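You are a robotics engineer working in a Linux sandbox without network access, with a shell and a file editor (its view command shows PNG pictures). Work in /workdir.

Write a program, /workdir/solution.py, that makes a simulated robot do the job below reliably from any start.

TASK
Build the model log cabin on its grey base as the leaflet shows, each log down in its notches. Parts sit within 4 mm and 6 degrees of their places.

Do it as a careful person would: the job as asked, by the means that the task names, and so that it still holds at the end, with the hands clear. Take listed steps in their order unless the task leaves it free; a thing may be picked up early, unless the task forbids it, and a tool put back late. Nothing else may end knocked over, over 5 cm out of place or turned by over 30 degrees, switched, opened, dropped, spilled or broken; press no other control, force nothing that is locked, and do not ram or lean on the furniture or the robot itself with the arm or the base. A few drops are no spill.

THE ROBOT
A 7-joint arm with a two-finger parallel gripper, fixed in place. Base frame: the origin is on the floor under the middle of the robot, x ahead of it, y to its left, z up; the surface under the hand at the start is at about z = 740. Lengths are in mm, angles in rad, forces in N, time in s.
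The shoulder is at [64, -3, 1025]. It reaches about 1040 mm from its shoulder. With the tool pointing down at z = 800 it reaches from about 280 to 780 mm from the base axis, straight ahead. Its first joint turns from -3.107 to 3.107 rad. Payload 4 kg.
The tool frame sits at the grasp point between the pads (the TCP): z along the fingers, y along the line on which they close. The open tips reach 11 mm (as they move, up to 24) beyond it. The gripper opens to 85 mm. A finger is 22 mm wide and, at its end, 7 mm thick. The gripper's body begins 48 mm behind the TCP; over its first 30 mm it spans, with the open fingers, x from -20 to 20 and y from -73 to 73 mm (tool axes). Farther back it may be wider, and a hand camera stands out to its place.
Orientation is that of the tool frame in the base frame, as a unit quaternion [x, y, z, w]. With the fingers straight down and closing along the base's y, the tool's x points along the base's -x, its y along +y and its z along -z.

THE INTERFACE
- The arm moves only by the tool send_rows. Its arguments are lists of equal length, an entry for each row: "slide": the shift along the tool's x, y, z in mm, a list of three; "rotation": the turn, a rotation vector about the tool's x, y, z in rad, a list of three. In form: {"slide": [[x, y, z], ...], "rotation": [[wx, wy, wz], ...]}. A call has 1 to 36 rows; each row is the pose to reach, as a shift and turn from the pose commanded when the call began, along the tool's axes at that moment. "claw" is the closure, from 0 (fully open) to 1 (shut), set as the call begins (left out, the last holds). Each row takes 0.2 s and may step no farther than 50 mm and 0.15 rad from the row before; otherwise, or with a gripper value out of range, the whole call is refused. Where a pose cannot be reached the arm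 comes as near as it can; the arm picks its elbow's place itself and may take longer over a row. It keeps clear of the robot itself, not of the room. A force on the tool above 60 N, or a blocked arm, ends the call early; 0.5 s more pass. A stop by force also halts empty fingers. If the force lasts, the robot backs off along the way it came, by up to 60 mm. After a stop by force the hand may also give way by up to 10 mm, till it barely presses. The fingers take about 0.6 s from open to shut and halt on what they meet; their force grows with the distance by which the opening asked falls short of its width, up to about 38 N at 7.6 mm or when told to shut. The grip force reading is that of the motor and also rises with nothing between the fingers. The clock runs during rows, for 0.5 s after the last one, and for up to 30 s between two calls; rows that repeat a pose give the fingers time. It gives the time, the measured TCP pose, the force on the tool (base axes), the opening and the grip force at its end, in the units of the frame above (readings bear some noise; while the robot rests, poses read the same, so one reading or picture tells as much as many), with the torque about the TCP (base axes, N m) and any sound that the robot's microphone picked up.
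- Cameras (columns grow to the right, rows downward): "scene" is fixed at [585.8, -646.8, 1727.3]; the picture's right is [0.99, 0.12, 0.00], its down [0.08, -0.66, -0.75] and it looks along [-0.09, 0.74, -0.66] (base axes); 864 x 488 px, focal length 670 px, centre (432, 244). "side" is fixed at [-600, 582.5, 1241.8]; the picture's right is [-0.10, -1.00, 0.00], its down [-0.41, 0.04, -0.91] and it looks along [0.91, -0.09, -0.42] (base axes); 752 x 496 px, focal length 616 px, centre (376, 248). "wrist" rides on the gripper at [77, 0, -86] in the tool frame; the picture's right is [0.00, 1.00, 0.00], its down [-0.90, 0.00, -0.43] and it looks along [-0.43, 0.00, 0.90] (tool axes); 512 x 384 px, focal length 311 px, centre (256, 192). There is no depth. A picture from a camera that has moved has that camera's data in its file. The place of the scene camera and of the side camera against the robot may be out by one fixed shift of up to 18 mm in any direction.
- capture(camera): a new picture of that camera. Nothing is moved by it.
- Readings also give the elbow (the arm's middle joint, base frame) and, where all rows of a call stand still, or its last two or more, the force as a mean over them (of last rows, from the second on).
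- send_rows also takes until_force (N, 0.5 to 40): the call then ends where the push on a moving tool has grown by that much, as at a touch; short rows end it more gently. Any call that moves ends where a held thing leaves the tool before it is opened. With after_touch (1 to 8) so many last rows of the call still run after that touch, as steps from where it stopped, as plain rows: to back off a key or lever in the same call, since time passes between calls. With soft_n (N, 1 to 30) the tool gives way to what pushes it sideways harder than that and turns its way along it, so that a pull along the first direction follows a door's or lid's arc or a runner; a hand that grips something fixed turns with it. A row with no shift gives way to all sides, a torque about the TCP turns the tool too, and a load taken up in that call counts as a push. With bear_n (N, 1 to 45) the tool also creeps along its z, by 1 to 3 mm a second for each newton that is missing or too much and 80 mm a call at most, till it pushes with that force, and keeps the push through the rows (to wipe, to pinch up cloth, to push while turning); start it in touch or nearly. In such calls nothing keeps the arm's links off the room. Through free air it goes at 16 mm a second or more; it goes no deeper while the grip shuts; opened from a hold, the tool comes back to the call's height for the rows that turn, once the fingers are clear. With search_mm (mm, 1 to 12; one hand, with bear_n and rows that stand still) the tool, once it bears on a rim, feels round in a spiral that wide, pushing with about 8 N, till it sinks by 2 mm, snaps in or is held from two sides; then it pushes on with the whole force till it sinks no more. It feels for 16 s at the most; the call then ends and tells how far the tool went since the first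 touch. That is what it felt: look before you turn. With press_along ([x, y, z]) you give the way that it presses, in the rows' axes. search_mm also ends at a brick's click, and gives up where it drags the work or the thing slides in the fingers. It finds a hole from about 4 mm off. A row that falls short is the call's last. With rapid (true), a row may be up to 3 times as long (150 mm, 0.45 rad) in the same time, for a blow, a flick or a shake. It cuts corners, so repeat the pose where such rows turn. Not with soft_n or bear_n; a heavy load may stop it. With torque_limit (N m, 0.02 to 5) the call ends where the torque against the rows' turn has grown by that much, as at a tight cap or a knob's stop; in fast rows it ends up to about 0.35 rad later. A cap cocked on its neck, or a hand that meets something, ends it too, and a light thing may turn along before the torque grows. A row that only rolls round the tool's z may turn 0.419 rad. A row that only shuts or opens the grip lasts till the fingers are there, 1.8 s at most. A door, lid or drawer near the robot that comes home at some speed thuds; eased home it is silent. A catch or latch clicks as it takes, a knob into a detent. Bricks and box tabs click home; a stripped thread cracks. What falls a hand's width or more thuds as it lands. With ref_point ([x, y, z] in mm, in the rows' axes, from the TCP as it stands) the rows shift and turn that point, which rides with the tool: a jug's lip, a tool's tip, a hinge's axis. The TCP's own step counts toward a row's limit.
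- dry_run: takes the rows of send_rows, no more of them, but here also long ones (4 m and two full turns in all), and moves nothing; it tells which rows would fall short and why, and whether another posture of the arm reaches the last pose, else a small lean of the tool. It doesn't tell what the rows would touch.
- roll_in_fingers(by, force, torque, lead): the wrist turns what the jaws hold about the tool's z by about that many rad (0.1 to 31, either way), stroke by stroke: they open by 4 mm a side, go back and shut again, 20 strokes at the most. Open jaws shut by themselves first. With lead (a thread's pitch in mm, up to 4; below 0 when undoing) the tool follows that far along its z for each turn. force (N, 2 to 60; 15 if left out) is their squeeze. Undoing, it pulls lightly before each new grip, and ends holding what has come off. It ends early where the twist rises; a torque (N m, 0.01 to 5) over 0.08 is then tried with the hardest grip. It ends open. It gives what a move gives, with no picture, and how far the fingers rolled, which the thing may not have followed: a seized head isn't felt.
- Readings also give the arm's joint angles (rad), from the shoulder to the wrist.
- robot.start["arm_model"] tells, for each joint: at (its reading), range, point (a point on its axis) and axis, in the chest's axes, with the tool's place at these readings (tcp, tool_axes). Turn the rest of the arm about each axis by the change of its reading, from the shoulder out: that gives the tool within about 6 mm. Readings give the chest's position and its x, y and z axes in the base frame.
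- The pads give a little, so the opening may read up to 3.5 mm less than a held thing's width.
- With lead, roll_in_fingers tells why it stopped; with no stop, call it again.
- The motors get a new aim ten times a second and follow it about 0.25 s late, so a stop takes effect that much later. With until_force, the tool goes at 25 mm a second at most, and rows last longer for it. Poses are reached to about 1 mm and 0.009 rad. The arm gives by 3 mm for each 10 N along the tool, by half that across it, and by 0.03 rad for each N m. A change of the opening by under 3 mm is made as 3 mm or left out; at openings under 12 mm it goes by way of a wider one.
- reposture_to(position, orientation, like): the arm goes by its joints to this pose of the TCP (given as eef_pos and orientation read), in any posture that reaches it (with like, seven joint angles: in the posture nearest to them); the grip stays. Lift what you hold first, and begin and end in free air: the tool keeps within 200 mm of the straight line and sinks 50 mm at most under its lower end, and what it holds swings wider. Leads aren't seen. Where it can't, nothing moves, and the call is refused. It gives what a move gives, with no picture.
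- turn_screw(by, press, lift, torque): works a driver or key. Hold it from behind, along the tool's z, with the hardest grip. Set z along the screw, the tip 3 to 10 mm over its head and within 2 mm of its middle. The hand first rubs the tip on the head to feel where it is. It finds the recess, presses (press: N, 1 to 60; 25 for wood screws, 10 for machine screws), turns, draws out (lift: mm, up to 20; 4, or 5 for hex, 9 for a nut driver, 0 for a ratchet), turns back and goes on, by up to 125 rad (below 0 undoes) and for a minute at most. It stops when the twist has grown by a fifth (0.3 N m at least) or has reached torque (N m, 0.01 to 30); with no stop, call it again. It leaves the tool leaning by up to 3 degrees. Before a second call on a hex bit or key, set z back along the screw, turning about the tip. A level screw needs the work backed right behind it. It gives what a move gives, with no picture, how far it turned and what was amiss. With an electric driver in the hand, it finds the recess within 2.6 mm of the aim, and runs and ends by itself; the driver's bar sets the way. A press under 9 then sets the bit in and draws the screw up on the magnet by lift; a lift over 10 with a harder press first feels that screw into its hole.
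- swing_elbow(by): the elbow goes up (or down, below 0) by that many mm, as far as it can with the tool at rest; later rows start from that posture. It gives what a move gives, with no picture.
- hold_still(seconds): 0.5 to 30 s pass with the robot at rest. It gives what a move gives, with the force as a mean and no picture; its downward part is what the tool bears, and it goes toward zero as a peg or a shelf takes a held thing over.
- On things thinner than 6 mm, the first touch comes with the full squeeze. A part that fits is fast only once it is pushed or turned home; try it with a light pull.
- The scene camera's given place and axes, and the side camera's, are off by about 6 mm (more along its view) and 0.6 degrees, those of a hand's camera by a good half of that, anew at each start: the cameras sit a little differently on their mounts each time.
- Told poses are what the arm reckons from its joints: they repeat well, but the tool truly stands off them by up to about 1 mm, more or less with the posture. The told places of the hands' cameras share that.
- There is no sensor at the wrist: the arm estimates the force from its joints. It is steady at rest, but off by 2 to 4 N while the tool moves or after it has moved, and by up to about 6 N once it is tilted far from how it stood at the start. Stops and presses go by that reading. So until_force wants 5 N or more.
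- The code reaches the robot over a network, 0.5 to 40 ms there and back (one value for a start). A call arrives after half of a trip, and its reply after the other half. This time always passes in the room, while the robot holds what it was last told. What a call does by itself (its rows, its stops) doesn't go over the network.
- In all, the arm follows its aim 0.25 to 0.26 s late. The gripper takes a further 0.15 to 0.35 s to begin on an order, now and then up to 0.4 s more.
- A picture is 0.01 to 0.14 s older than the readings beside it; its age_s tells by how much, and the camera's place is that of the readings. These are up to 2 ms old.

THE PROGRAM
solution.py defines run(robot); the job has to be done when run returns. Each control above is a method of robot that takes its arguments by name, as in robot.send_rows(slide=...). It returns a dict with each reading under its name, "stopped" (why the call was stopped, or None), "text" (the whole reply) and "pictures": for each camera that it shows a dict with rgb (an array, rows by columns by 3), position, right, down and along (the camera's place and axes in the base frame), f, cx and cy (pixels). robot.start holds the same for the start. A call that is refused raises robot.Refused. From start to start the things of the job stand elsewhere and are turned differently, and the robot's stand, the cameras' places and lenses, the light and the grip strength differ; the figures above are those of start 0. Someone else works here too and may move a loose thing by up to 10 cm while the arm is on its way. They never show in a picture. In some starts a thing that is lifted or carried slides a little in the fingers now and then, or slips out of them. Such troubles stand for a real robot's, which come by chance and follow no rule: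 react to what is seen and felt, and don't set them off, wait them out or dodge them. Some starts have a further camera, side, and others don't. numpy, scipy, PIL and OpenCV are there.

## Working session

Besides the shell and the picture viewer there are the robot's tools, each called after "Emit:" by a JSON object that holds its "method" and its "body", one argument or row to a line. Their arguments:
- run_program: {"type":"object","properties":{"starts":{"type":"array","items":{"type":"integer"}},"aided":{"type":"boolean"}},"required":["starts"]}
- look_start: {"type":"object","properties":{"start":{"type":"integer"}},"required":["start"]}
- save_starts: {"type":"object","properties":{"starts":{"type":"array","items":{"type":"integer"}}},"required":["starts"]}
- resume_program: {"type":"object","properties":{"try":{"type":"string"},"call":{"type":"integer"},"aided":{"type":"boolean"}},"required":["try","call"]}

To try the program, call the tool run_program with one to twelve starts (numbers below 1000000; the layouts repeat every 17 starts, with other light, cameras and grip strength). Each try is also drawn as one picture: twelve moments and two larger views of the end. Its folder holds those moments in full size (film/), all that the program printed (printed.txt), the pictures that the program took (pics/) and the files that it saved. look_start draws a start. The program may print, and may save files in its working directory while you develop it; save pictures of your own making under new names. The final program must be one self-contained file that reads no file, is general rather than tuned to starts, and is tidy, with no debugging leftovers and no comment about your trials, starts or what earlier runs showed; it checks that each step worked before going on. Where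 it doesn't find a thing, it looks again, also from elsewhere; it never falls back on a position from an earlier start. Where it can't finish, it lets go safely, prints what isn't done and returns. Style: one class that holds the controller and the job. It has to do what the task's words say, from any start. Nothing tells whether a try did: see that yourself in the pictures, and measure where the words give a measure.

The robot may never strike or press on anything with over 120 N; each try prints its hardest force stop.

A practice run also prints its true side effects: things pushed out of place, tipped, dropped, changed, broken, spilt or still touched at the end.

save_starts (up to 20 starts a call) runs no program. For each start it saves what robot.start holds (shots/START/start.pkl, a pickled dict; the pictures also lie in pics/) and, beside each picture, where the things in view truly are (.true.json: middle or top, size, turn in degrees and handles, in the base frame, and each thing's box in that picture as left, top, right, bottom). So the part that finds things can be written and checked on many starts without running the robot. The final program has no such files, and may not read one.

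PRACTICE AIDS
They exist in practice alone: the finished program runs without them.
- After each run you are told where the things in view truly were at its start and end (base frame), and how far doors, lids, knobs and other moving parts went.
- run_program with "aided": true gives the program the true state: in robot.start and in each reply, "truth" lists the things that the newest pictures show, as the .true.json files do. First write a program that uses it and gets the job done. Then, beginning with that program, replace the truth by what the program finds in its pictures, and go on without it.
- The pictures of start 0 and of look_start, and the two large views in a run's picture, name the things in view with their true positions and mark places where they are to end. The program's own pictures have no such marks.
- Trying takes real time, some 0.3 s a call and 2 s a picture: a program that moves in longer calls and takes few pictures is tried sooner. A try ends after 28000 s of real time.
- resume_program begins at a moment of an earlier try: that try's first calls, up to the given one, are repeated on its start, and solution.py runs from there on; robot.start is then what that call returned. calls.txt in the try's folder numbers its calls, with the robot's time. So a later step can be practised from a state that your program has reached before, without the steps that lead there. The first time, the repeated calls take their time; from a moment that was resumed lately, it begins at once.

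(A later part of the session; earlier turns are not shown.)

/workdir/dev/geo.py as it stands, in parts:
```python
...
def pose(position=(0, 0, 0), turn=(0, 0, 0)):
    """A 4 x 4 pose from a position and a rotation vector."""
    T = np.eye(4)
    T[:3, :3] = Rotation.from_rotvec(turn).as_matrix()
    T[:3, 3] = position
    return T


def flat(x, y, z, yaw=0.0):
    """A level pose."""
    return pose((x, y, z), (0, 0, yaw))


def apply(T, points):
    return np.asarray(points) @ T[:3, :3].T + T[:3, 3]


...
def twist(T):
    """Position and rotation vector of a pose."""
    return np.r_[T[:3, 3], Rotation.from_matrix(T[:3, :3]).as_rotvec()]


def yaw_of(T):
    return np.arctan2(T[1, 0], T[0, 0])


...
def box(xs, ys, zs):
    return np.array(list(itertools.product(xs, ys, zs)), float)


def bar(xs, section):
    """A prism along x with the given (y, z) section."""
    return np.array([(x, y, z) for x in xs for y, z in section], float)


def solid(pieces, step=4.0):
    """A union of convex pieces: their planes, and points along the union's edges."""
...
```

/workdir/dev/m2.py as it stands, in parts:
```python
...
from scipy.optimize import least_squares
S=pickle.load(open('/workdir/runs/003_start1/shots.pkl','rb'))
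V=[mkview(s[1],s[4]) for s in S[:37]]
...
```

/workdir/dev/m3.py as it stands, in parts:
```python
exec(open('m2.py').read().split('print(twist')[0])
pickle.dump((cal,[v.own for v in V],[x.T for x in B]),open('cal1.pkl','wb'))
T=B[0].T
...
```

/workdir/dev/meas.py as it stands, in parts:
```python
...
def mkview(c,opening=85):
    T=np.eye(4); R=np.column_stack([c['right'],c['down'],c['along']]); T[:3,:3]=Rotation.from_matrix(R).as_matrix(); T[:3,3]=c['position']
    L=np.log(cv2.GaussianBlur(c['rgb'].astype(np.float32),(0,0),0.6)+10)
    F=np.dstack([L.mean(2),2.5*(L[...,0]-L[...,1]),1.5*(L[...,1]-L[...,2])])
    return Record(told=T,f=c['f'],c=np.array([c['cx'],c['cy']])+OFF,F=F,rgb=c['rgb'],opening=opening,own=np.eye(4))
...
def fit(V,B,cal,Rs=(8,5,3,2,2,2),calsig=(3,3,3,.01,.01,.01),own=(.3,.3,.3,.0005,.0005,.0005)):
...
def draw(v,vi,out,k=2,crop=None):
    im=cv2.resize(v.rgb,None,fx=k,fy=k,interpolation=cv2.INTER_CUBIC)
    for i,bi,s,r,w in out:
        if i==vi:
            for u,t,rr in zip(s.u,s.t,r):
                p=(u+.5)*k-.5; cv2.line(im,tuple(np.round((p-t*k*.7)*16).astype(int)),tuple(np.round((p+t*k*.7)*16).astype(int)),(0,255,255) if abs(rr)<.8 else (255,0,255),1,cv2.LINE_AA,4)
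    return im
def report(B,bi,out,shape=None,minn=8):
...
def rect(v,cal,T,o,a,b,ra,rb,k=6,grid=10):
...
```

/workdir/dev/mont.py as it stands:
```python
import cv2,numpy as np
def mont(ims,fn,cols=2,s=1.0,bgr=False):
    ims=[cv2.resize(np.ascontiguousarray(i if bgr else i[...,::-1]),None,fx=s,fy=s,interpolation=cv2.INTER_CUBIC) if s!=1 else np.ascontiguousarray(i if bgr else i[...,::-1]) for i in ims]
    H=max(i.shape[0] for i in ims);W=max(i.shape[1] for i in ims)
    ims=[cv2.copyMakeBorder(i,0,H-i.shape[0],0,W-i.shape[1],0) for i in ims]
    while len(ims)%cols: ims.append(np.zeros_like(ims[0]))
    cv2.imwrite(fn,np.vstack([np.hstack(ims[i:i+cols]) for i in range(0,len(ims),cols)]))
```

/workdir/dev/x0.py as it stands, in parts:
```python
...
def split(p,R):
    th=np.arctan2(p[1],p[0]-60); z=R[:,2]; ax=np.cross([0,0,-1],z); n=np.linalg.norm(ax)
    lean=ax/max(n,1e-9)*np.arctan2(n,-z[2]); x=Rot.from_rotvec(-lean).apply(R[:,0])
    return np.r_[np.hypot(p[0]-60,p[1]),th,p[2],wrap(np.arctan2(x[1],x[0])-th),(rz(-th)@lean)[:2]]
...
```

View /workdir/tmp/a.png

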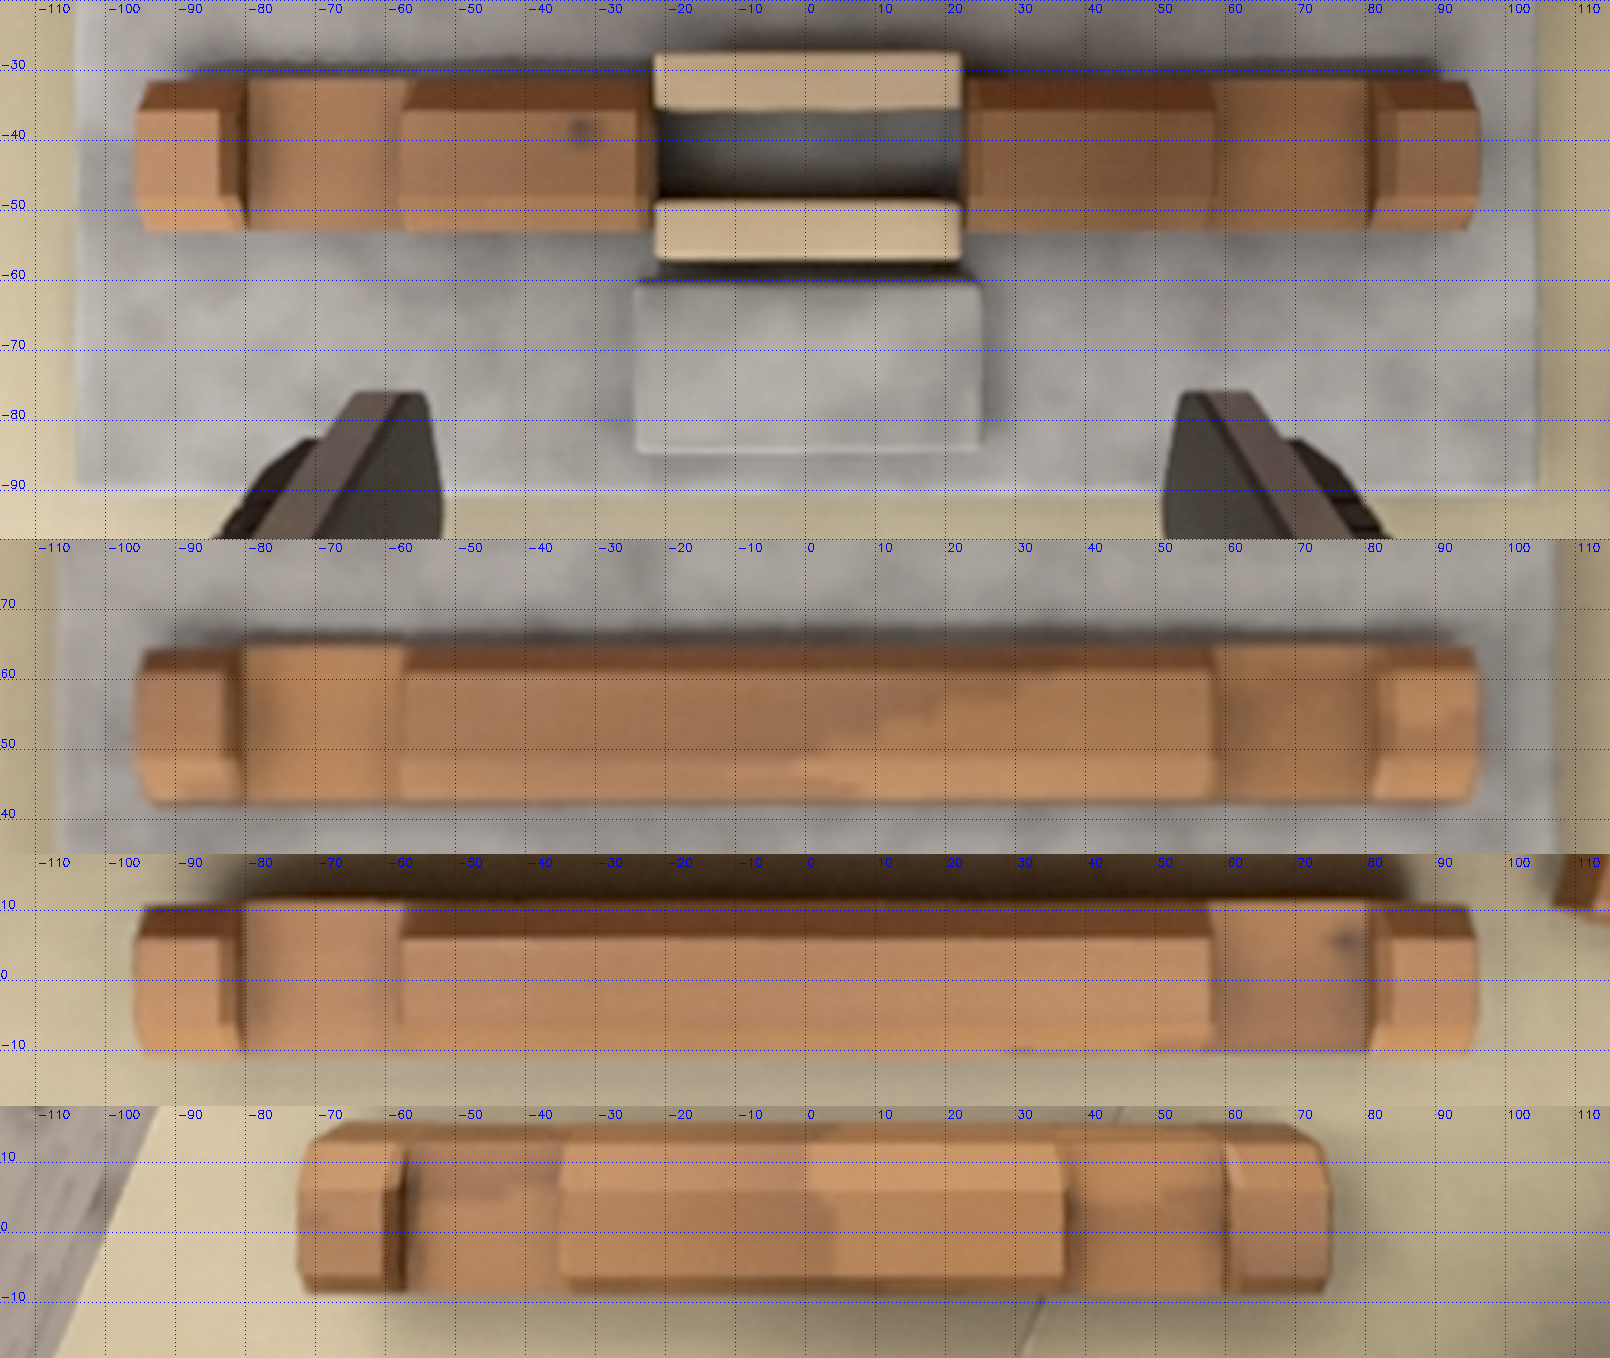

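```bash
cd /workdir/dev; cat >> meas.py <<'E'
def sect(notch,half,a=6.2,cut=5.5):
    up=[(11,cut),(-11,cut)] if notch else [(11,a),(a,11),(-a,11),(-11,a)]
    return up+([(11,0),(-11,0)] if half else [(y,-z) for y,z in up])
def log(x0,x1,notches,w=25,half=False):
    xs=[x0]+[n+s*w/2 for n in notches for s in (-1,1)]+[x1]
    return [bar(xs[i:i+2],sect(i%2,half)) for i in range(len(xs)-1)]
sh=lambda P,y,z:[p+[0,y,z] for p in P]
E
cat > m4.py <<'E'
from meas import *
S=pickle.load(open('/workdir/runs/003_start1/shots.pkl','rb'))
V=[mkview(s[1],s[4]) for s in S[:37]]
F=(50,50,0,0,0,.3)
base=[box((-112,112),(-100,88),(0,14))]
base+=sh(log(-96,96,(-70,70),half=1),48,14)+sh(log(-96,-23.5,(-70,),half=1),-48,14)+sh(log(23.5,96,(70,),half=1),-48,14)
base+=[box((-22,22),(-48+s*7,-48+s*15),(14,23)) for s in (1,-1)]
base+=[box((-26,26),(-94,-68),(14,19))]
B=[Record(shape=solid(base),T=flat(492,355,740,np.radians(-39))@flat(0,6,0),sig=F)]
LL=solid(log(-96,96,(-70,70))); CL=solid(log(-74,74,(-48,48)))
for x,y,a in [(544,-34,-52),(546,51,-45),(595,87,-43)]: B.append(Record(shape=LL,T=flat(x,y,751,np.radians(a)),sig=F))
for x,y,a in [(230,354,67),(176,417,51)]: B.append(Record(shape=CL,T=flat(x,y,751,np.radians(a)),sig=F))
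cal=pose((-.2,2,-7.6))
for k in range(3): cal,out=fit(V,B,cal,Rs=(8,6,4,3,3,3),calsig=(30,30,30,.1,.1,.1))
print(twist(cal)[:3],np.degrees(twist(cal)[3:]))
for x in B: print(x.T[:3,3],np.degrees(yaw_of(x.T)))
print(apply(B[0].T,(0,-6,0)))
report(B,0,out,minn=14); report(B,1,out,minn=6);report(B,4,out,minn=6)
pickle.dump((cal,[v.own for v in V],[x.T for x in B]),open('cal1.pkl','wb'))
mont([draw(V[i],i,out,3)[100:800] for i in (8,9)],'/workdir/tmp/a.png',1,1)
E
python3 m4.py | sed 's/  */ /g'
```

```text
[-0.05 2.21 -6.39] [-0.29 0.09 -0.23]
[495.15 358.84 740. ] -38.89776506085944
[543.79 -34.39 751. ] -52.309660577044255
[545.32 50.53 751. ] -44.957761509428416
[594.53 86.48 751. ] -42.72163568931673
[230.02 352.38 751. ] 67.47288835766919
[175.54 415.78 751. ] 50.98716709453573
[491.38 354.17 740. ]
dir [ 0. -0.71 0.71] at [-96. 39.6 39.6] off [ 0.44 -0.27 -0.27] n 16 sd [0.9 1.5 1.5]
dir [ 0. -0.71 0.71] at [-57.5 -8.4 -8.4] off [-0.05 -0.02 -0.02] n 16 sd [0.6 1.4 1.4]
dir [ 0. -0.71 0.71] at [57.5 -8.4 -8.4] off [ 0.51 -0.21 -0.21] n 14 sd [0.9 1.5 1.5]
dir [ 0. -0.71 0.71] at [96. 39.6 39.6] off [-0.22 -0.24 -0.24] n 15 sd [0.6 1.5 1.5]
dir [0. 0.71 0.71] at [-96. -39.6 39.6] off [-0.02 -0.02 0.02] n 19 sd [0.5 1.4 1.4]
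dir [0. 0.71 0.71] at [-96. 8.4 -8.4] off [-0.02 0.11 -0.11] n 14 sd [0.5 1.5 1.5]
dir [0. 0.71 0.71] at [ 96. -39.6 39.6] off [ 0.05 0.2 -0.2 ] n 18 sd [0.4 1.4 1.4]
dir [0. 0.71 0.71] at [96. 8.4 -8.4] off [ 0.1 0.18 -0.18] n 14 sd [0.5 1.5 1.5]
dir [0. 1. 0.] at [-112. 0. 14.] off [ 0.11 -0. -0.38] n 438 sd [0.1 1.8 0.2]
dir [0. 1. 0.] at [-96. 0. 25.] off [ 0.02 -0. -0.34] n 44 sd [0.3 1.8 0.6]
dir [0. 1. 0.] at [-82.5 0. 19.5] off [0.54 0. 0.56] n 66 sd [0.5 1.8 0.8]
dir [0. 1. 0.] at [-82.5 0. 25. ] off [-0.38 0. 0.04] n 37 sd [0.6 1.8 0.9]
dir [0. 1. 0.] at [-57.5 0. 25. ] off [0.26 0. 0.25] n 37 sd [0.7 1.8 1.1]
dir [0. 1. 0.] at [-26. 0. 19.] off [ 0.09 0. -0.3 ] n 59 sd [0.4 1.8 0.7]
dir [0. 1. 0.] at [-23.5 0. 14. ] off [-0.17 0. 0.19] n 16 sd [0.8 1.8 1.5]
dir [0. 1. 0.] at [-23.5 0. 25. ] off [-0.08 -0. 0.06] n 15 sd [0.5 1.8 0.8]
dir [0. 1. 0.] at [-22. 0. 23.] off [-0.11 0. -0.14] n 39 sd [0.3 1.8 0.7]
dir [0. 1. 0.] at [22. 0. 23.] off [ 0.13 -0. -0.28] n 34 sd [0.2 1.8 0.8]
dir [0. 1. 0.] at [23.5 0. 25. ] off [-0.18 -0. -0.19] n 18 sd [0.5 1.8 1. ]
dir [0. 1. 0.] at [26. 0. 19.] off [-0.16 -0. -0.35] n 47 sd [0.3 1.8 0.7]
dir [0. 1. 0.] at [57.5 0. 25. ] off [-0.26 0. 0.41] n 45 sd [0.3 1.8 0.9]
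dir [0. 1. 0.] at [82.5 0. 19.5] off [-0.07 0. -0.11] n 50 sd [0.6 1.8 0.9]
dir [0. 1. 0.] at [82.5 0. 25. ] off [-0.12 0. -0.06] n 19 sd [0.8 1.8 1.2]
dir [0. 1. 0.] at [96. 0. 25.] off [ 0.08 -0. -0.73] n 41 sd [0.3 1.8 0.9]
dir [0. 1. 0.] at [112. 0. 14.] off [-0.21 0. -0.68] n 230 sd [0.2 1.8 0.4]
dir [1. 0. 0.] at [ 0. -100. 0.] off [-0. -0. 0.67] n 191 sd [1.8 0.1 0.6]
dir [1. 0. 0.] at [ 0. -100. 14.] off [ 0. -0.02 -0.43] n 613 sd [1.8 0.1 0.2]
dir [1. 0. 0.] at [ 0. -94. 14.] off [ 0. -0.04 0.01] n 26 sd [1.8 0.8 1.1]
dir [1. 0. 0.] at [ 0. -94. 19.] off [0. 0.03 0.1 ] n 62 sd [1.8 0.4 0.5]
dir [1. 0. 0.] at [ 0. -68. 14.] off [-0. -0.22 -0.77] n 37 sd [1.8 0.7 1.6]
dir [1. 0. 0.] at [ 0. -68. 19.] off [ 0. 0.46 -0.09] n 69 sd [1.8 0.3 0.4]
dir [1. 0. 0.] at [ 0. -63. 14.] off [-0. 0.27 -0.07] n 25 sd [1.8 0.5 1.1]
dir [1. 0. 0.] at [ 0. -63. 23.] off [ 0. -0.2 0.06] n 138 sd [1.8 0.1 0.3]
dir [1. 0. 0.] at [ 0. -59. 14.] off [0. 0.17 0.14] n 101 sd [1.8 0.4 0.5]
dir [1. 0. 0.] at [ 0. -59. 19.5] off [-0. -0.17 0.1 ] n 129 sd [1.8 0.1 0.3]
dir [1. 0. 0.] at [ 0. -59. 20.2] off [-0. -0.2 0.15] n 258 sd [1.8 0.1 0.2]
dir [1. 0. 0.] at [ 0. -55. 14.] off [-0. -0.12 0.28] n 42 sd [1.8 0.6 1.5]
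dir [1. 0. 0.] at [ 0. -55. 23.] off [ 0. 0.11 -0.52] n 98 sd [1.8 0.1 0.4]
dir [1. 0. 0.] at [ 0. -54.2 25. ] off [0. 0.03 0.12] n 169 sd [1.8 0.1 0.3]
dir [1. 0. 0.] at [ 0. -41.8 25. ] off [-0. -0.06 0.01] n 218 sd [1.8 0.1 0.3]
dir [1. 0. 0.] at [ 0. -41. 14.] off [-0. 0.11 0.12] n 22 sd [1.8 0.7 1. ]
dir [1. 0. 0.] at [ 0. -41. 23.] off [-0. -0.56 -0.18] n 77 sd [1.8 0.5 1.2]
dir [1. 0. 0.] at [ 0. -37. 14.] off [-0. -0.29 0.11] n 100 sd [1.8 0.7 1.6]
dir [1. 0. 0.] at [ 0. -37. 19.5] off [-0. 0.15 -0.19] n 65 sd [1.8 0.2 0.4]
dir [1. 0. 0.] at [ 0. -37. 20.2] off [ 0. 0.01 -0. ] n 81 sd [1.8 0.2 0.8]
dir [1. 0. 0.] at [ 0. -33. 14.] off [-0. -0.48 0.2 ] n 17 sd [1.8 1. 1.7]
dir [1. 0. 0.] at [ 0. -33. 23.] off [ 0. -0.25 -0.55] n 42 sd [1.8 0.3 0.8]
dir [1. 0. 0.] at [ 0. 37. 14.] off [-0. 0.1 0.65] n 128 sd [1.8 0.3 0.8]
dir [1. 0. 0.] at [ 0. 37. 19.5] off [ 0. 0.05 -0.05] n 37 sd [1.8 0.2 0.9]
dir [1. 0. 0.] at [ 0. 37. 20.2] off [ 0. -0.04 -0.02] n 146 sd [1.8 0.1 0.3]
dir [1. 0. 0.] at [ 0. 41.8 25. ] off [-0. 0.06 0.59] n 285 sd [1.8 0.2 0.6]
dir [1. 0. 0.] at [ 0. 54.2 25. ] off [-0. 0.17 -0.23] n 236 sd [1.8 0.1 0.5]
dir [1. 0. 0.] at [ 0. 59. 19.5] off [-0. 0.51 -0.45] n 78 sd [1.8 0.4 1.1]
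dir [1. 0. 0.] at [ 0. 59. 20.2] off [-0. 0.14 -0.22] n 259 sd [1.8 0.2 0.4]
dir [1. 0. 0.] at [ 0. 88. 14.] off [-0. -0.2 -1.3] n 295 sd [1.8 0.2 0.9]
dir [0. 0. 1.] at [ 96. -11. 0.] off [-0.24 0.01 0. ] n 6 sd [1.5 0.7 1.8]
dir [0. 0.71 0.71] at [-96. -8.6 8.6] off [ 0.06 0.22 -0.22] n 6 sd [1.3 1.6 1.6]
dir [0. 1. 0.] at [-96. 0. 11.] off [ 0.35 -0. -0.28] n 6 sd [1.3 1.8 1.6]
dir [0. 1. 0.] at [-82.5 0. 5.5] off [ 0.25 -0. -0.03] n 12 sd [1.1 1.8 1.2]
dir [0. 1. 0.] at [-82.5 0. 11. ] off [-0.35 0. 0.25] n 6 sd [1.3 1.8 1.5]
dir [0. 1. 0.] at [57.5 0. 11. ] off [-0.13 0. 0.04] n 6 sd [0.4 1.8 1.2]
dir [0. 1. 0.] at [82.5 0. 11. ] off [-0.12 0. -0.05] n 7 sd [0.7 1.8 1.5]
dir [0. 1. 0.] at [96. 0. 11.] off [-0.03 -0. -0.44] n 6 sd [0.6 1.8 1.1]
dir [1. 0. 0.] at [ 0. -11. 5.5] off [ 0. -0.11 -0.27] n 30 sd [1.8 0.3 0.9]
dir [1. 0. 0.] at [ 0. -11. 6.2] off [-0. -0.21 -0.34] n 75 sd [1.8 0.2 0.9]
dir [1. 0. 0.] at [ 0. -6.2 11. ] off [ 0. -0.07 -0.07] n 69 sd [1.8 0.3 1.3]
dir [1. 0. 0.] at [ 0. 6.2 11. ] off [0. 0. 0.1] n 73 sd [1.8 0.1 0.9]
dir [1. 0. 0.] at [ 0. 11. -6.2] off [ 0. -0.03 -0.15] n 62 sd [1.8 0.2 1.3]
dir [1. 0. 0.] at [ 0. 11. -5.5] off [0. 0.1 0.09] n 19 sd [1.8 0.3 1.4]
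dir [1. 0. 0.] at [ 0. 11. 5.5] off [-0. 0.32 -0.09] n 26 sd [1.8 0.3 1.5]
dir [1. 0. 0.] at [ 0. 11. 6.2] off [-0. 0.14 0.05] n 73 sd [1.8 0.1 1.2]
dir [0. 0. 1.] at [74. 11. 0.] off [ 0.12 -0.12 0. ] n 14 sd [0.8 0.5 1.8]
dir [ 0. 0.71 -0.71] at [35.5 8.6 8.6] off [ 0.04 -0.14 -0.14] n 6 sd [0.8 1.6 1.6]
dir [ 0. 0.71 -0.71] at [74. 8.6 8.6] off [ 0.15 -0.09 -0.09] n 7 sd [0.6 1.5 1.5]
dir [0. 0.71 0.71] at [35.5 -8.6 8.6] off [ 0.09 -0.05 0.05] n 7 sd [1.1 1.4 1.4]
dir [0. 0.71 0.71] at [74. -8.6 8.6] off [ 0.04 0.1 -0.1 ] n 10 sd [0.5 1.3 1.3]
dir [0. 1. 0.] at [-74. 0. 11.] off [ 0.41 0. -0.29] n 6 sd [1.5 1.8 1.7]
dir [0. 1. 0.] at [-60.5 0. 5.5] off [-0.04 -0. -0.05] n 12 sd [0.9 1.8 1.4]
dir [0. 1. 0.] at [-60.5 0. 11. ] off [-0.3 -0. 0.2] n 6 sd [1. 1.8 1.6]
dir [0. 1. 0.] at [35.5 0. 5.5] off [ 0.04 0. -0.05] n 6 sd [1.5 1.8 1.1]
dir [0. 1. 0.] at [35.5 0. 11. ] off [-0. -0. 0.01] n 13 sd [0.4 1.8 0.5]
dir [0. 1. 0.] at [60.5 0. 5.5] off [-0.13 0. -0.24] n 17 sd [0.9 1.8 1.1]
dir [0. 1. 0.] at [74. 0. 11.] off [-0.01 0. -0.07] n 14 sd [0.4 1.8 0.8]
dir [1. 0. 0.] at [ 0. -11. -5.5] off [-0. -0.05 0.11] n 13 sd [1.8 1. 0.8]
dir [1. 0. 0.] at [ 0. -11. 5.5] off [-0. -0.13 -0.03] n 47 sd [1.8 0.2 0.4]
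dir [1. 0. 0.] at [ 0. -11. 6.2] off [-0. 0.07 -0.14] n 84 sd [1.8 0.2 0.3]
dir [1. 0. 0.] at [ 0. -6.2 -11. ] off [-0. 0.34 0.55] n 23 sd [1.8 1.6 1.1]
dir [1. 0. 0.] at [ 0. -6.2 11. ] off [-0. 0. 0.16] n 60 sd [1.8 0.2 0.4]
dir [1. 0. 0.] at [ 0. 6.2 11. ] off [-0. -0.07 0.54] n 64 sd [1.8 0.3 0.7]
dir [1. 0. 0.] at [ 0. 11. -6.2] off [-0. -0.19 -0.05] n 36 sd [1.8 0.5 1.5]
dir [1. 0. 0.] at [ 0. 11. -5.5] off [-0. -0.13 -0. ] n 24 sd [1.8 0.6 1.5]
dir [1. 0. 0.] at [ 0. 11. 5.5] off [ 0. 0.11 -0.03] n 40 sd [1.8 0.3 0.8]
dir [1. 0. 0.] at [ 0. 11. 6.2] off [ 0. 0.1 -0.3] n 58 sd [1.8 0.2 0.7]
```

View /workdir/tmp/a.png

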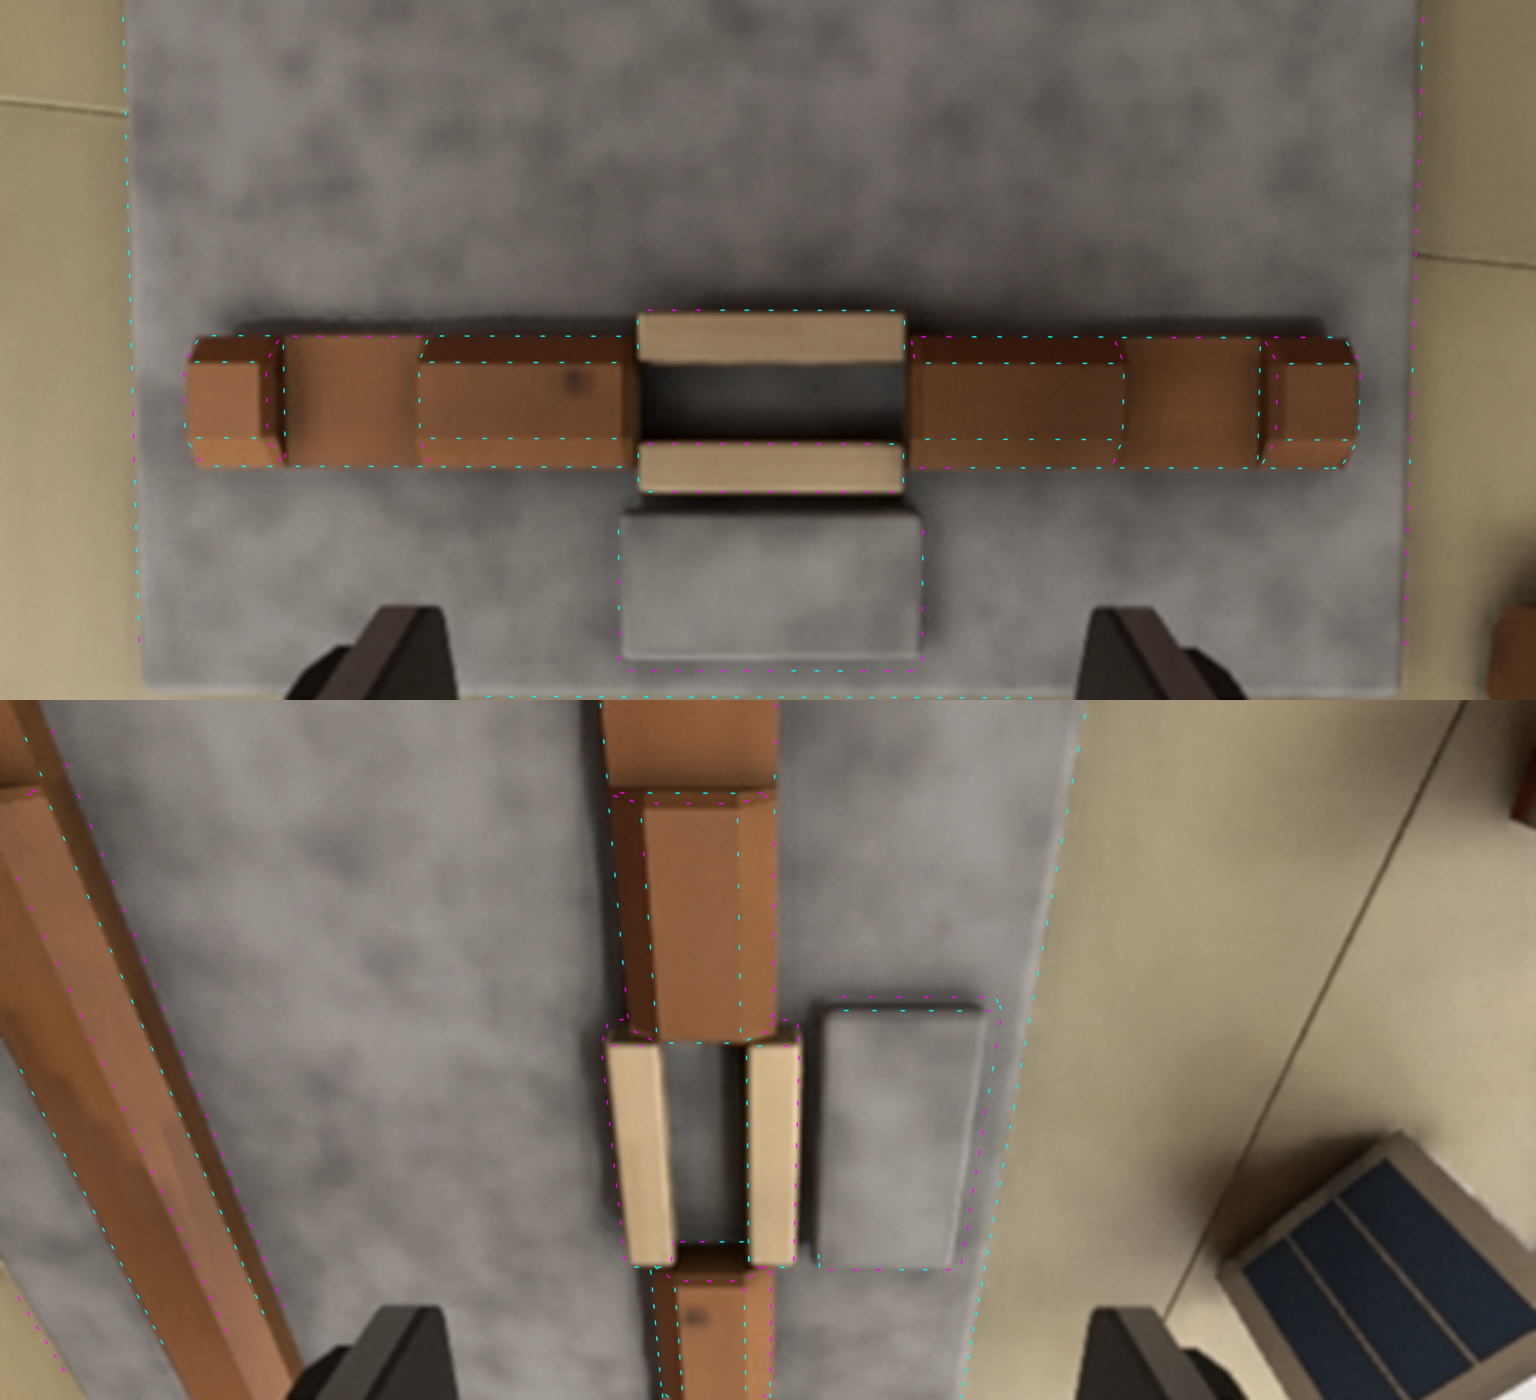

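```bash
cd /workdir/dev; cat > m5.py <<'E'
from meas import *
S=pickle.load(open('/workdir/runs/003_start1/shots.pkl','rb'))
V=[mkview(s[1],s[4]) for s in S[:37]]
cal,own,Ts=pickle.load(open('cal1.pkl','rb'))
for v,o in zip(V,own): v.own=o
def ray(i,x,y,ox,oy):
    v=V[i]; C=v.told@v.own@cal; u=(np.array([x-ox,y-oy])+.5)/1.25-.5; r=C[:3,:3]@np.r_[(u-v.c)/v.f,1]; return C[:3,3],r/np.linalg.norm(r)
def hit(r,z): return r[0]+r[1]*(z-r[0][2])/r[1][2]
def tri(*rs):
    A=sum(np.eye(3)-np.outer(r,r) for o,r in rs); b=sum((np.eye(3)-np.outer(r,r))@o for o,r in rs); return np.linalg.solve(A,b)
if __name__=='__main__':
    print('gab ends',hit(ray(30,1622,1022,1280,960),762),hit(ray(30,1614,1298,1280,960),762))
    print('gab slot',tri(ray(30,1621,1153,1280,960),ray(28,912,1224,640,960)),tri(ray(30,1621,1153,1280,960),ray(28,948,1224,640,960)))
    print('roof corners',[hit(ray(20,x,y,0,0),742).round(1) for x,y in [(142,89),(460,82)]],[hit(ray(21,x,y,640,0),742).round(1) for x,y in [(810,48),(1086,25)]])
    print('peg',tri(ray(23,1599,208,1280,0),ray(24,345,706,0,480),ray(25,935,702,640,480)))
    print('bar end',tri(ray(24,98,722,0,480),ray(25,1188,700,640,480)),tri(ray(24,598,720,0,480),ray(25,675,699,640,480)))
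    print('chim',tri(ray(16,1620,729,1280,480),ray(17,212,1152,0,960),ray(18,1060,1146,640,960),ray(10,1467,55,1280,0)))
    print('beam',hit(ray(17,350,980,0,960),750),hit(ray(17,325,1327,0,960),750))
    c=tri(ray(16,1620,729,1280,480),ray(17,212,1152,0,960),ray(18,1060,1146,640,960))
    print([hit(ray(16,x,y,1280,480),c[2]) for x,y in [(1585,716),(1635,694),(1657,742),(1607,766)]])
E
python3 m5.py
```

```text
gab ends [756.57  51.2  762.  ] [684.84 180.22 762.  ]
gab slot [724.17 111.48 806.23] [720.62 117.86 806.03]
roof corners [array([480.8, 556.7, 742. ]), array([328.2, 412.4, 742. ])] [array([363.7, 680.2, 742. ]), array([481. , 555.9, 742. ])]
peg [346.32 545.72 805.24]
bar end [275.01 474.14 809.51] [425.39 613.   808.66]
chim [428.49 178.36 780.46]
beam [441.97  98.65 750.  ] [293.04 224.82 750.  ]
[array([425.72, 192.49, 781.01]), array([442.84, 180.08, 781.01]), array([431.11, 163.25, 781.01]), array([413.21, 175.28, 781.01])]
```

```bash
cd /workdir/dev; cat > m6.py <<'E'
from m5 import *
G=flat(720.7,115.7,740,np.arctan2(180.22-51.2,684.84-756.57))
Rf=flat(346.3,545.7,740,np.arctan2(556.7-412.4,480.8-328.2))
ims=[rect(V[28],cal,G,(0,6,0),(1,0,0),(0,0,1),(-90,90),(-3,75),5),rect(V[29],cal,G,(0,-6,0),(1,0,0),(0,0,1),(-90,90),(-3,75),5),
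rect(V[26],cal,Rf,(-105,0,0),(0,1,0),(0,0,1),(-90,90),(-3,75),5),rect(V[25],cal,Rf,(0,-6,0),(1,0,0),(0,0,1),(-60,120),(20,98),5),
rect(V[23],cal,Rf,(0,0,70),(1,0,0),(0,1,0),(-60,120),(-25,25),5),rect(V[30],cal,G,(0,0,60),(1,0,0),(0,1,0),(-90,90),(-25,25),5)]
mont(ims,'/workdir/tmp/a.png',2)
E
python3 m6.py
```

```text
(no output)
```

View /workdir/tmp/a.png

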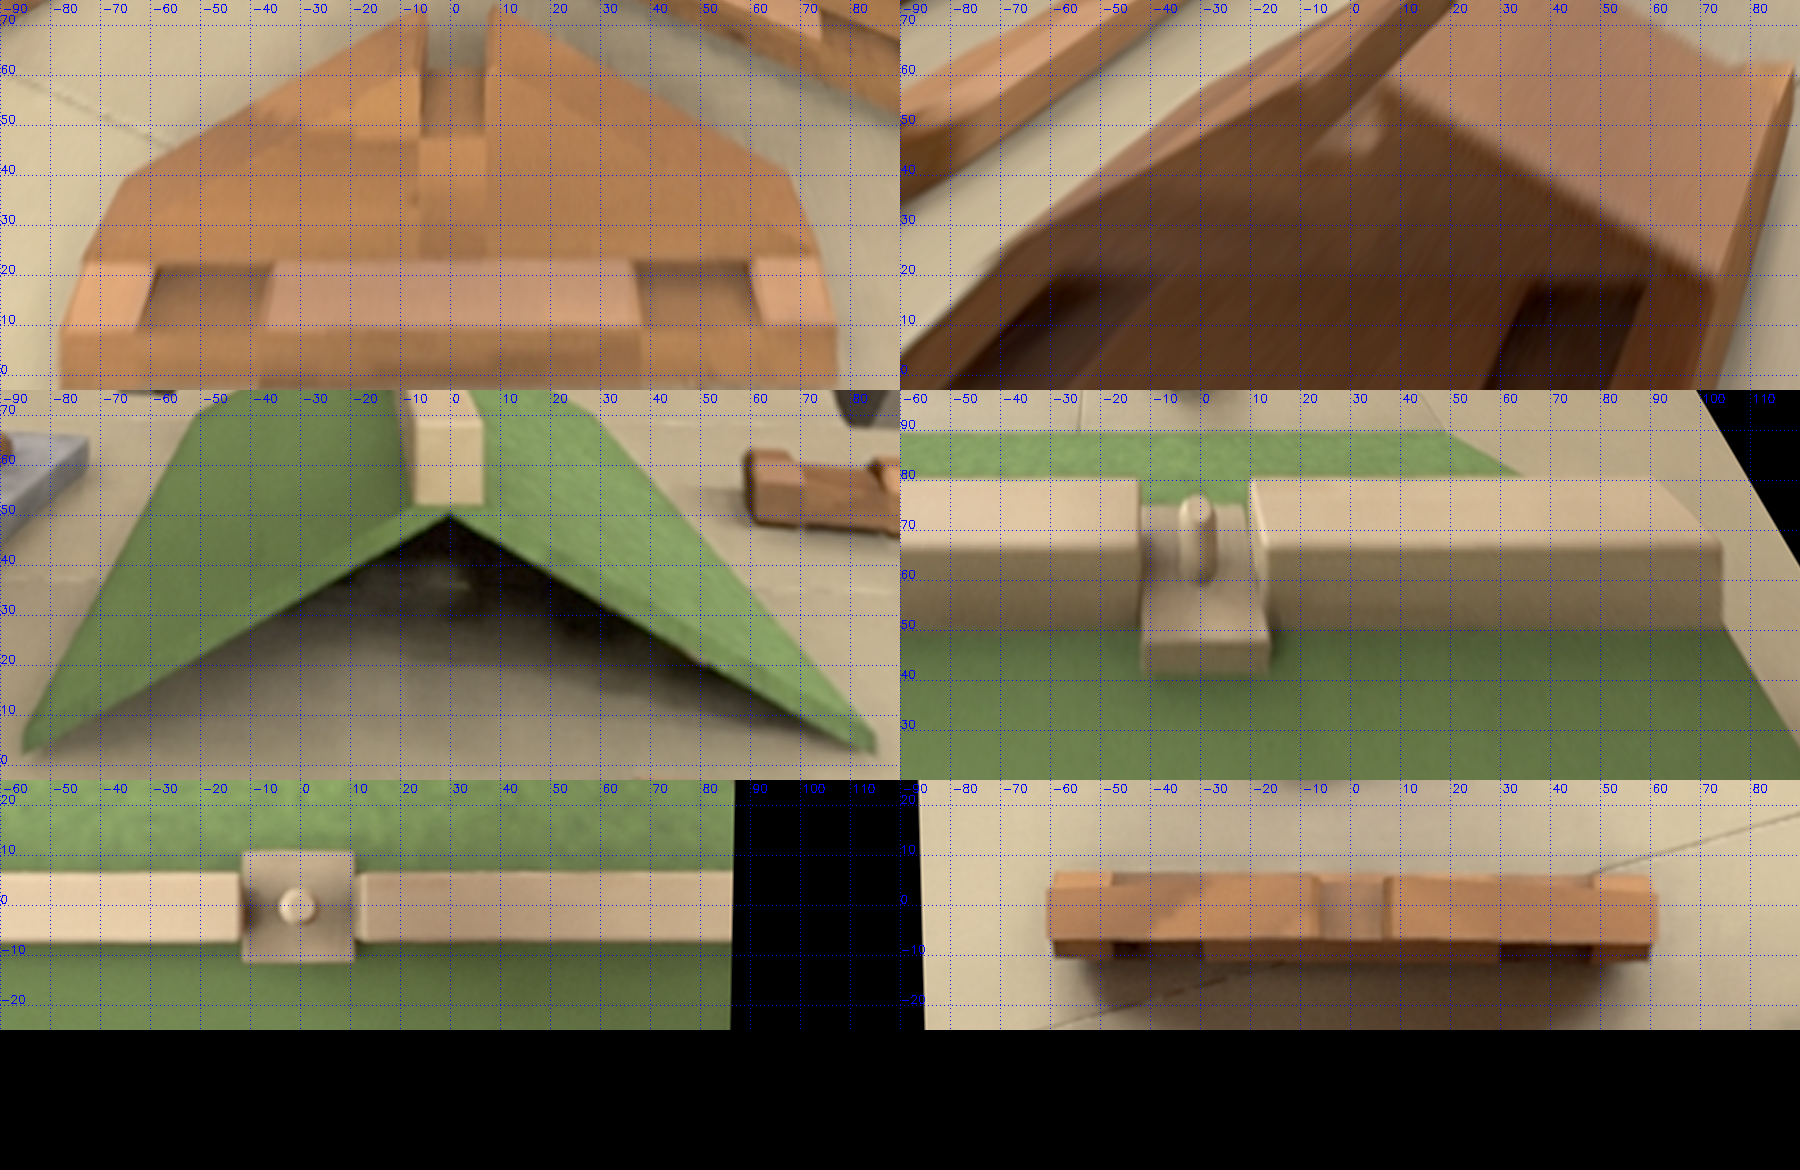

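```bash
cd /workdir/dev; cat > m7.py <<'E'
from m5 import *
F=(50,50,0,0,0,.3)
G=flat(720.7,115.7,740,np.arctan2(180.22-51.2,684.84-756.57))
Rf=flat(346.3,545.7,740,np.arctan2(556.7-412.4,480.8-328.2))
def plate(pts,t): return np.array([(x,y,z) for x,z in pts for y in (-t,t)],float)
gab=sh(log(-74,74,(-48,48)),0,11)+[plate([(s*74,22),(s*7,22),(s*7,61)],7) for s in (1,-1)]+[box((-7,7),(-7,7),(22,48))]
roof=[bar((-104,104),[(0,49),(0,53.6),(s*85,0),(s*85,4.6)]) for s in (1,-1)]+[box((s*12.5,s*104),(-7,7),(51,68)) for s in (1,-1)]+[box((-12,12),(-12,12),(50,55))]
beam=[bar((-98,98),[(5,0),(-5,0),(6,1),(-6,1),(6,8),(-6,8),(3,11),(-3,11)])]
beam=[box((-98,98),(-5.5,5.5),(0,10))]
B=[Record(shape=solid(gab),T=G,sig=F),Record(shape=solid(roof),T=Rf,sig=F),
Record(shape=solid([box((-22,22),(-6,6),(0,54))]),T=flat(368,245,740,np.radians(-73)),sig=F),
Record(shape=solid([box((-10.5,10.5),(-10.5,10.5),(0,40))]),T=flat(428.4,178.2,740,np.arctan2(180.08-192.49,442.84-425.72)),sig=F),
Record(shape=solid(beam),T=flat(367.5,161.7,740,np.arctan2(224.82-98.65,293.04-441.97)),sig=F),
Record(shape=solid(log(-36.5,36.5,(10.5,))),T=flat(660,-115,751,np.radians(-159)),sig=F),
]
cal,out=fit(V,B,cal,Rs=(8,6,4,4,4,4),calsig=(0,)*6)
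for i in range(5):
    print(i,B[i].T[:3,3],np.degrees(yaw_of(B[i].T)))
    import io,contextlib
    f=io.StringIO()
    with contextlib.redirect_stdout(f): report(B,i,out,minn=7)
    for l in f.getvalue().splitlines():
        if i==0 and (' 11. ' in l or '-11. ' in l or '6.2' in l): continue
        print(l.split(' sd')[0])
pickle.dump([x.T for x in B],open('T7.pkl','wb'))
def cr(i,x,y): return draw(V[i],i,out,4)[max(0,y*4-240):y*4+240,max(0,x*4-300):x*4+300]
mont([cr(19,270,200),cr(11,255,185),cr(14,256,192),cr(31,256,192),cr(28,220,170),cr(12,170,190)],'/workdir/tmp/a.png',3,1)
E
python3 m7.py | sed 's/  */ /g'
```

```text
0 [720.47 115.96 740. ] 118.80294449415416
dir [ 0. -0.71 0.71] at [74. 14.1 14.1] off [ 0.22 -0.28 -0.28] n 7
dir [0. 1. 0.] at [-74. 0. 22.] off [-0.43 0. 0.19] n 20
dir [0. 1. 0.] at [ 7. 0. 61.] off [ 0.07 -0. -0.05] n 13
dir [0. 1. 0.] at [74. 0. 22.] off [ 0.33 -0. 0.5 ] n 27
dir [ 0.86 0. -0.5 ] at [28.3 -7. 48.6] off [0.13 0.16 0.22] n 37
dir [ 0.86 0. -0.5 ] at [28.3 7. 48.6] off [-0.18 -0.04 -0.31] n 34
dir [0.86 0. 0.5 ] at [-28.3 -7. 48.6] off [ 0.01 0.02 -0.02] n 19
dir [0.86 0. 0.5 ] at [-28.3 7. 48.6] off [ 0.1 -0.15 -0.17] n 44
dir [1. 0. 0.] at [ 0. -7. 22.] off [ 0. 0.54 -0.3 ] n 93
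dir [1. 0. 0.] at [ 0. -7. 48.] off [-0. 0.3 -0.58] n 12
dir [1. 0. 0.] at [ 0. 7. 22.] off [-0. -0.64 0.41] n 37
dir [1. 0. 0.] at [ 0. 7. 48.] off [-0. 0.19 0.37] n 9
1 [346.5 545.93 740. ] 43.492109632557266
dir [0. 0. 1.] at [-104. -85. 0.] off [-0.06 -0.07 0. ] n 8
dir [0. 0. 1.] at [-104. -7. 0.] off [-0.03 0.43 0. ] n 11
dir [0. 0. 1.] at [-104. 7. 0.] off [0.62 0.29 0. ] n 11
dir [0. 0. 1.] at [-12.5 -7. 0. ] off [-0.01 0.12 0. ] n 20
dir [0. 0. 1.] at [-12.5 7. 0. ] off [-0.08 -0.14 -0. ] n 19
dir [0. 0. 1.] at [-12. -12. 0.] off [-0.26 -0.29 0. ] n 8
dir [0. 0. 1.] at [-12. 12. 0.] off [-0.13 0. 0. ] n 8
dir [0. 0. 1.] at [ 12. -12. 0.] off [ 0.23 -0.01 0. ] n 7
dir [0. 0. 1.] at [12.5 -7. 0. ] off [-0.05 0.08 0. ] n 12
dir [0. 0. 1.] at [12.5 7. 0. ] off [-0. 0.16 -0. ] n 9
dir [0. 0. 1.] at [104. -7. 0.] off [-0.67 -0.14 0. ] n 11
dir [ 0. 0.87 -0.5 ] at [-104. 21.2 36.8] off [-0.06 -0.1 -0.17] n 25
dir [ 0. 0.87 -0.5 ] at [-104. 23.2 40.2] off [0.12 0.33 0.57] n 108
dir [ 0. 0.87 -0.5 ] at [104. 21.2 36.8] off [ 0.08 -0.01 -0.01] n 25
dir [ 0. 0.87 -0.5 ] at [104. 23.2 40.2] off [0.33 0.18 0.31] n 99
dir [0. 0.87 0.5 ] at [-104. -23.2 40.2] off [ 0.03 -0.19 0.33] n 133
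dir [0. 0.87 0.5 ] at [-104. -21.2 36.8] off [ 0.22 0.1 -0.18] n 42
dir [0. 0.87 0.5 ] at [104. -23.2 40.2] off [ 0.36 -0.12 0.2 ] n 84
dir [0. 0.87 0.5 ] at [104. -21.2 36.8] off [ 0.17 0.01 -0.02] n 25
dir [0. 1. 0.] at [-104. 0. 68.] off [ 0.19 -0. -0.1 ] n 24
dir [0. 1. 0.] at [-12.5 0. 51. ] off [ 0.1 -0. 0.01] n 9
dir [0. 1. 0.] at [-12.5 0. 68. ] off [-0.03 0. -0.54] n 20
dir [0. 1. 0.] at [-12. 0. 55.] off [-0.14 0. 0.25] n 34
dir [0. 1. 0.] at [12. 0. 55.] off [0.23 0. 0.25] n 33
dir [0. 1. 0.] at [104. 0. 68.] off [-0.6 -0. 0.21] n 16
dir [1. 0. 0.] at [ 0. -85. 0.] off [-0. -0.52 0.89] n 111
dir [1. 0. 0.] at [ 0. -85. 4.6] off [-0. -0.56 0.36] n 277
dir [1. 0. 0.] at [ 0. -12. 50.] off [-0. -0.27 0.17] n 17
dir [1. 0. 0.] at [ 0. -12. 55.] off [-0. -0.28 0.91] n 34
dir [1. 0. 0.] at [ 0. -7. 51.] off [0. 0.02 0.18] n 153
dir [1. 0. 0.] at [ 0. -7. 68.] off [-0. -0.16 -0.27] n 271
dir [1. 0. 0.] at [ 0. 7. 51.] off [0. 0.18 0.14] n 92
dir [1. 0. 0.] at [ 0. 7. 68.] off [ 0. 0.24 -0.44] n 273
dir [1. 0. 0.] at [ 0. 12. 50.] off [ 0. 0.23 -0.09] n 12
dir [1. 0. 0.] at [ 0. 12. 55.] off [0. 0.26 0.77] n 34
dir [1. 0. 0.] at [ 0. 85. 0.] off [ 0. 0.24 -0.06] n 52
dir [1. 0. 0.] at [ 0. 85. 4.6] off [0. 0.72 0.42] n 244
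2 [368.1 244.15 740. ] -73.41009591288197
dir [0. 0. 1.] at [-22. -6. 0.] off [0.03 0.07 0. ] n 46
dir [0. 0. 1.] at [-22. 6. 0.] off [ 0.19 0.17 -0. ] n 139
dir [0. 0. 1.] at [22. -6. 0.] off [-0.27 -0.1 -0. ] n 70
dir [0. 0. 1.] at [22. 6. 0.] off [-0.12 0.05 0. ] n 128
dir [0. 1. 0.] at [-22. 0. 54.] off [ 0.24 -0. 0.1 ] n 23
dir [0. 1. 0.] at [22. 0. 0.] off [-0.31 -0. 0.01] n 13
dir [0. 1. 0.] at [22. 0. 54.] off [ 0.16 0. -0.32] n 24
dir [1. 0. 0.] at [ 0. -6. 54.] off [-0. 0.03 -0.17] n 113
dir [1. 0. 0.] at [0. 6. 0.] off [0. 0.07 0.95] n 109
dir [1. 0. 0.] at [ 0. 6. 54.] off [-0. 0.06 1.17] n 79
3 [428.64 178.49 740. ] -35.32369880373673
dir [0. 0. 1.] at [-10.5 -10.5 0. ] off [-0.08 -0.17 0. ] n 75
dir [0. 0. 1.] at [-10.5 10.5 0. ] off [-0.07 0.04 0. ] n 55
dir [0. 0. 1.] at [ 10.5 -10.5 0. ] off [ 0.03 0.02 -0. ] n 38
dir [0. 0. 1.] at [10.5 10.5 0. ] off [0.12 0.07 0. ] n 82
dir [0. 1. 0.] at [-10.5 0. 0. ] off [-0.01 0. 0.41] n 19
dir [0. 1. 0.] at [-10.5 0. 40. ] off [-0.31 -0. -0. ] n 46
dir [0. 1. 0.] at [10.5 0. 0. ] off [-0.18 0. 0.55] n 25
dir [0. 1. 0.] at [10.5 0. 40. ] off [ 0.16 0. -0.02] n 46
dir [1. 0. 0.] at [ 0. -10.5 0. ] off [ 0. -0.13 -0.06] n 16
dir [1. 0. 0.] at [ 0. -10.5 40. ] off [-0. -0.28 0.58] n 28
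dir [1. 0. 0.] at [ 0. 10.5 0. ] off [-0. -0.15 -0.02] n 37
dir [1. 0. 0.] at [ 0. 10.5 40. ] off [-0. 0.11 -0.05] n 51
4 [366.8 161.91 740. ] 139.801339408032
dir [0. 0. 1.] at [-98. -5.5 0. ] off [ 0.09 -0.5 -0. ] n 9
dir [0. 1. 0.] at [-98. 0. 10.] off [-0.01 -0. 0.48] n 7
dir [0. 1. 0.] at [98. 0. 10.] off [-0.18 0. 0.06] n 8
dir [1. 0. 0.] at [ 0. -5.5 0. ] off [-0. 0.11 -0.22] n 353
dir [1. 0. 0.] at [ 0. -5.5 10. ] off [ 0. 0.15 -0.86] n 318
dir [1. 0. 0.] at [ 0. 5.5 10. ] off [-0. -0.12 0.57] n 412
```

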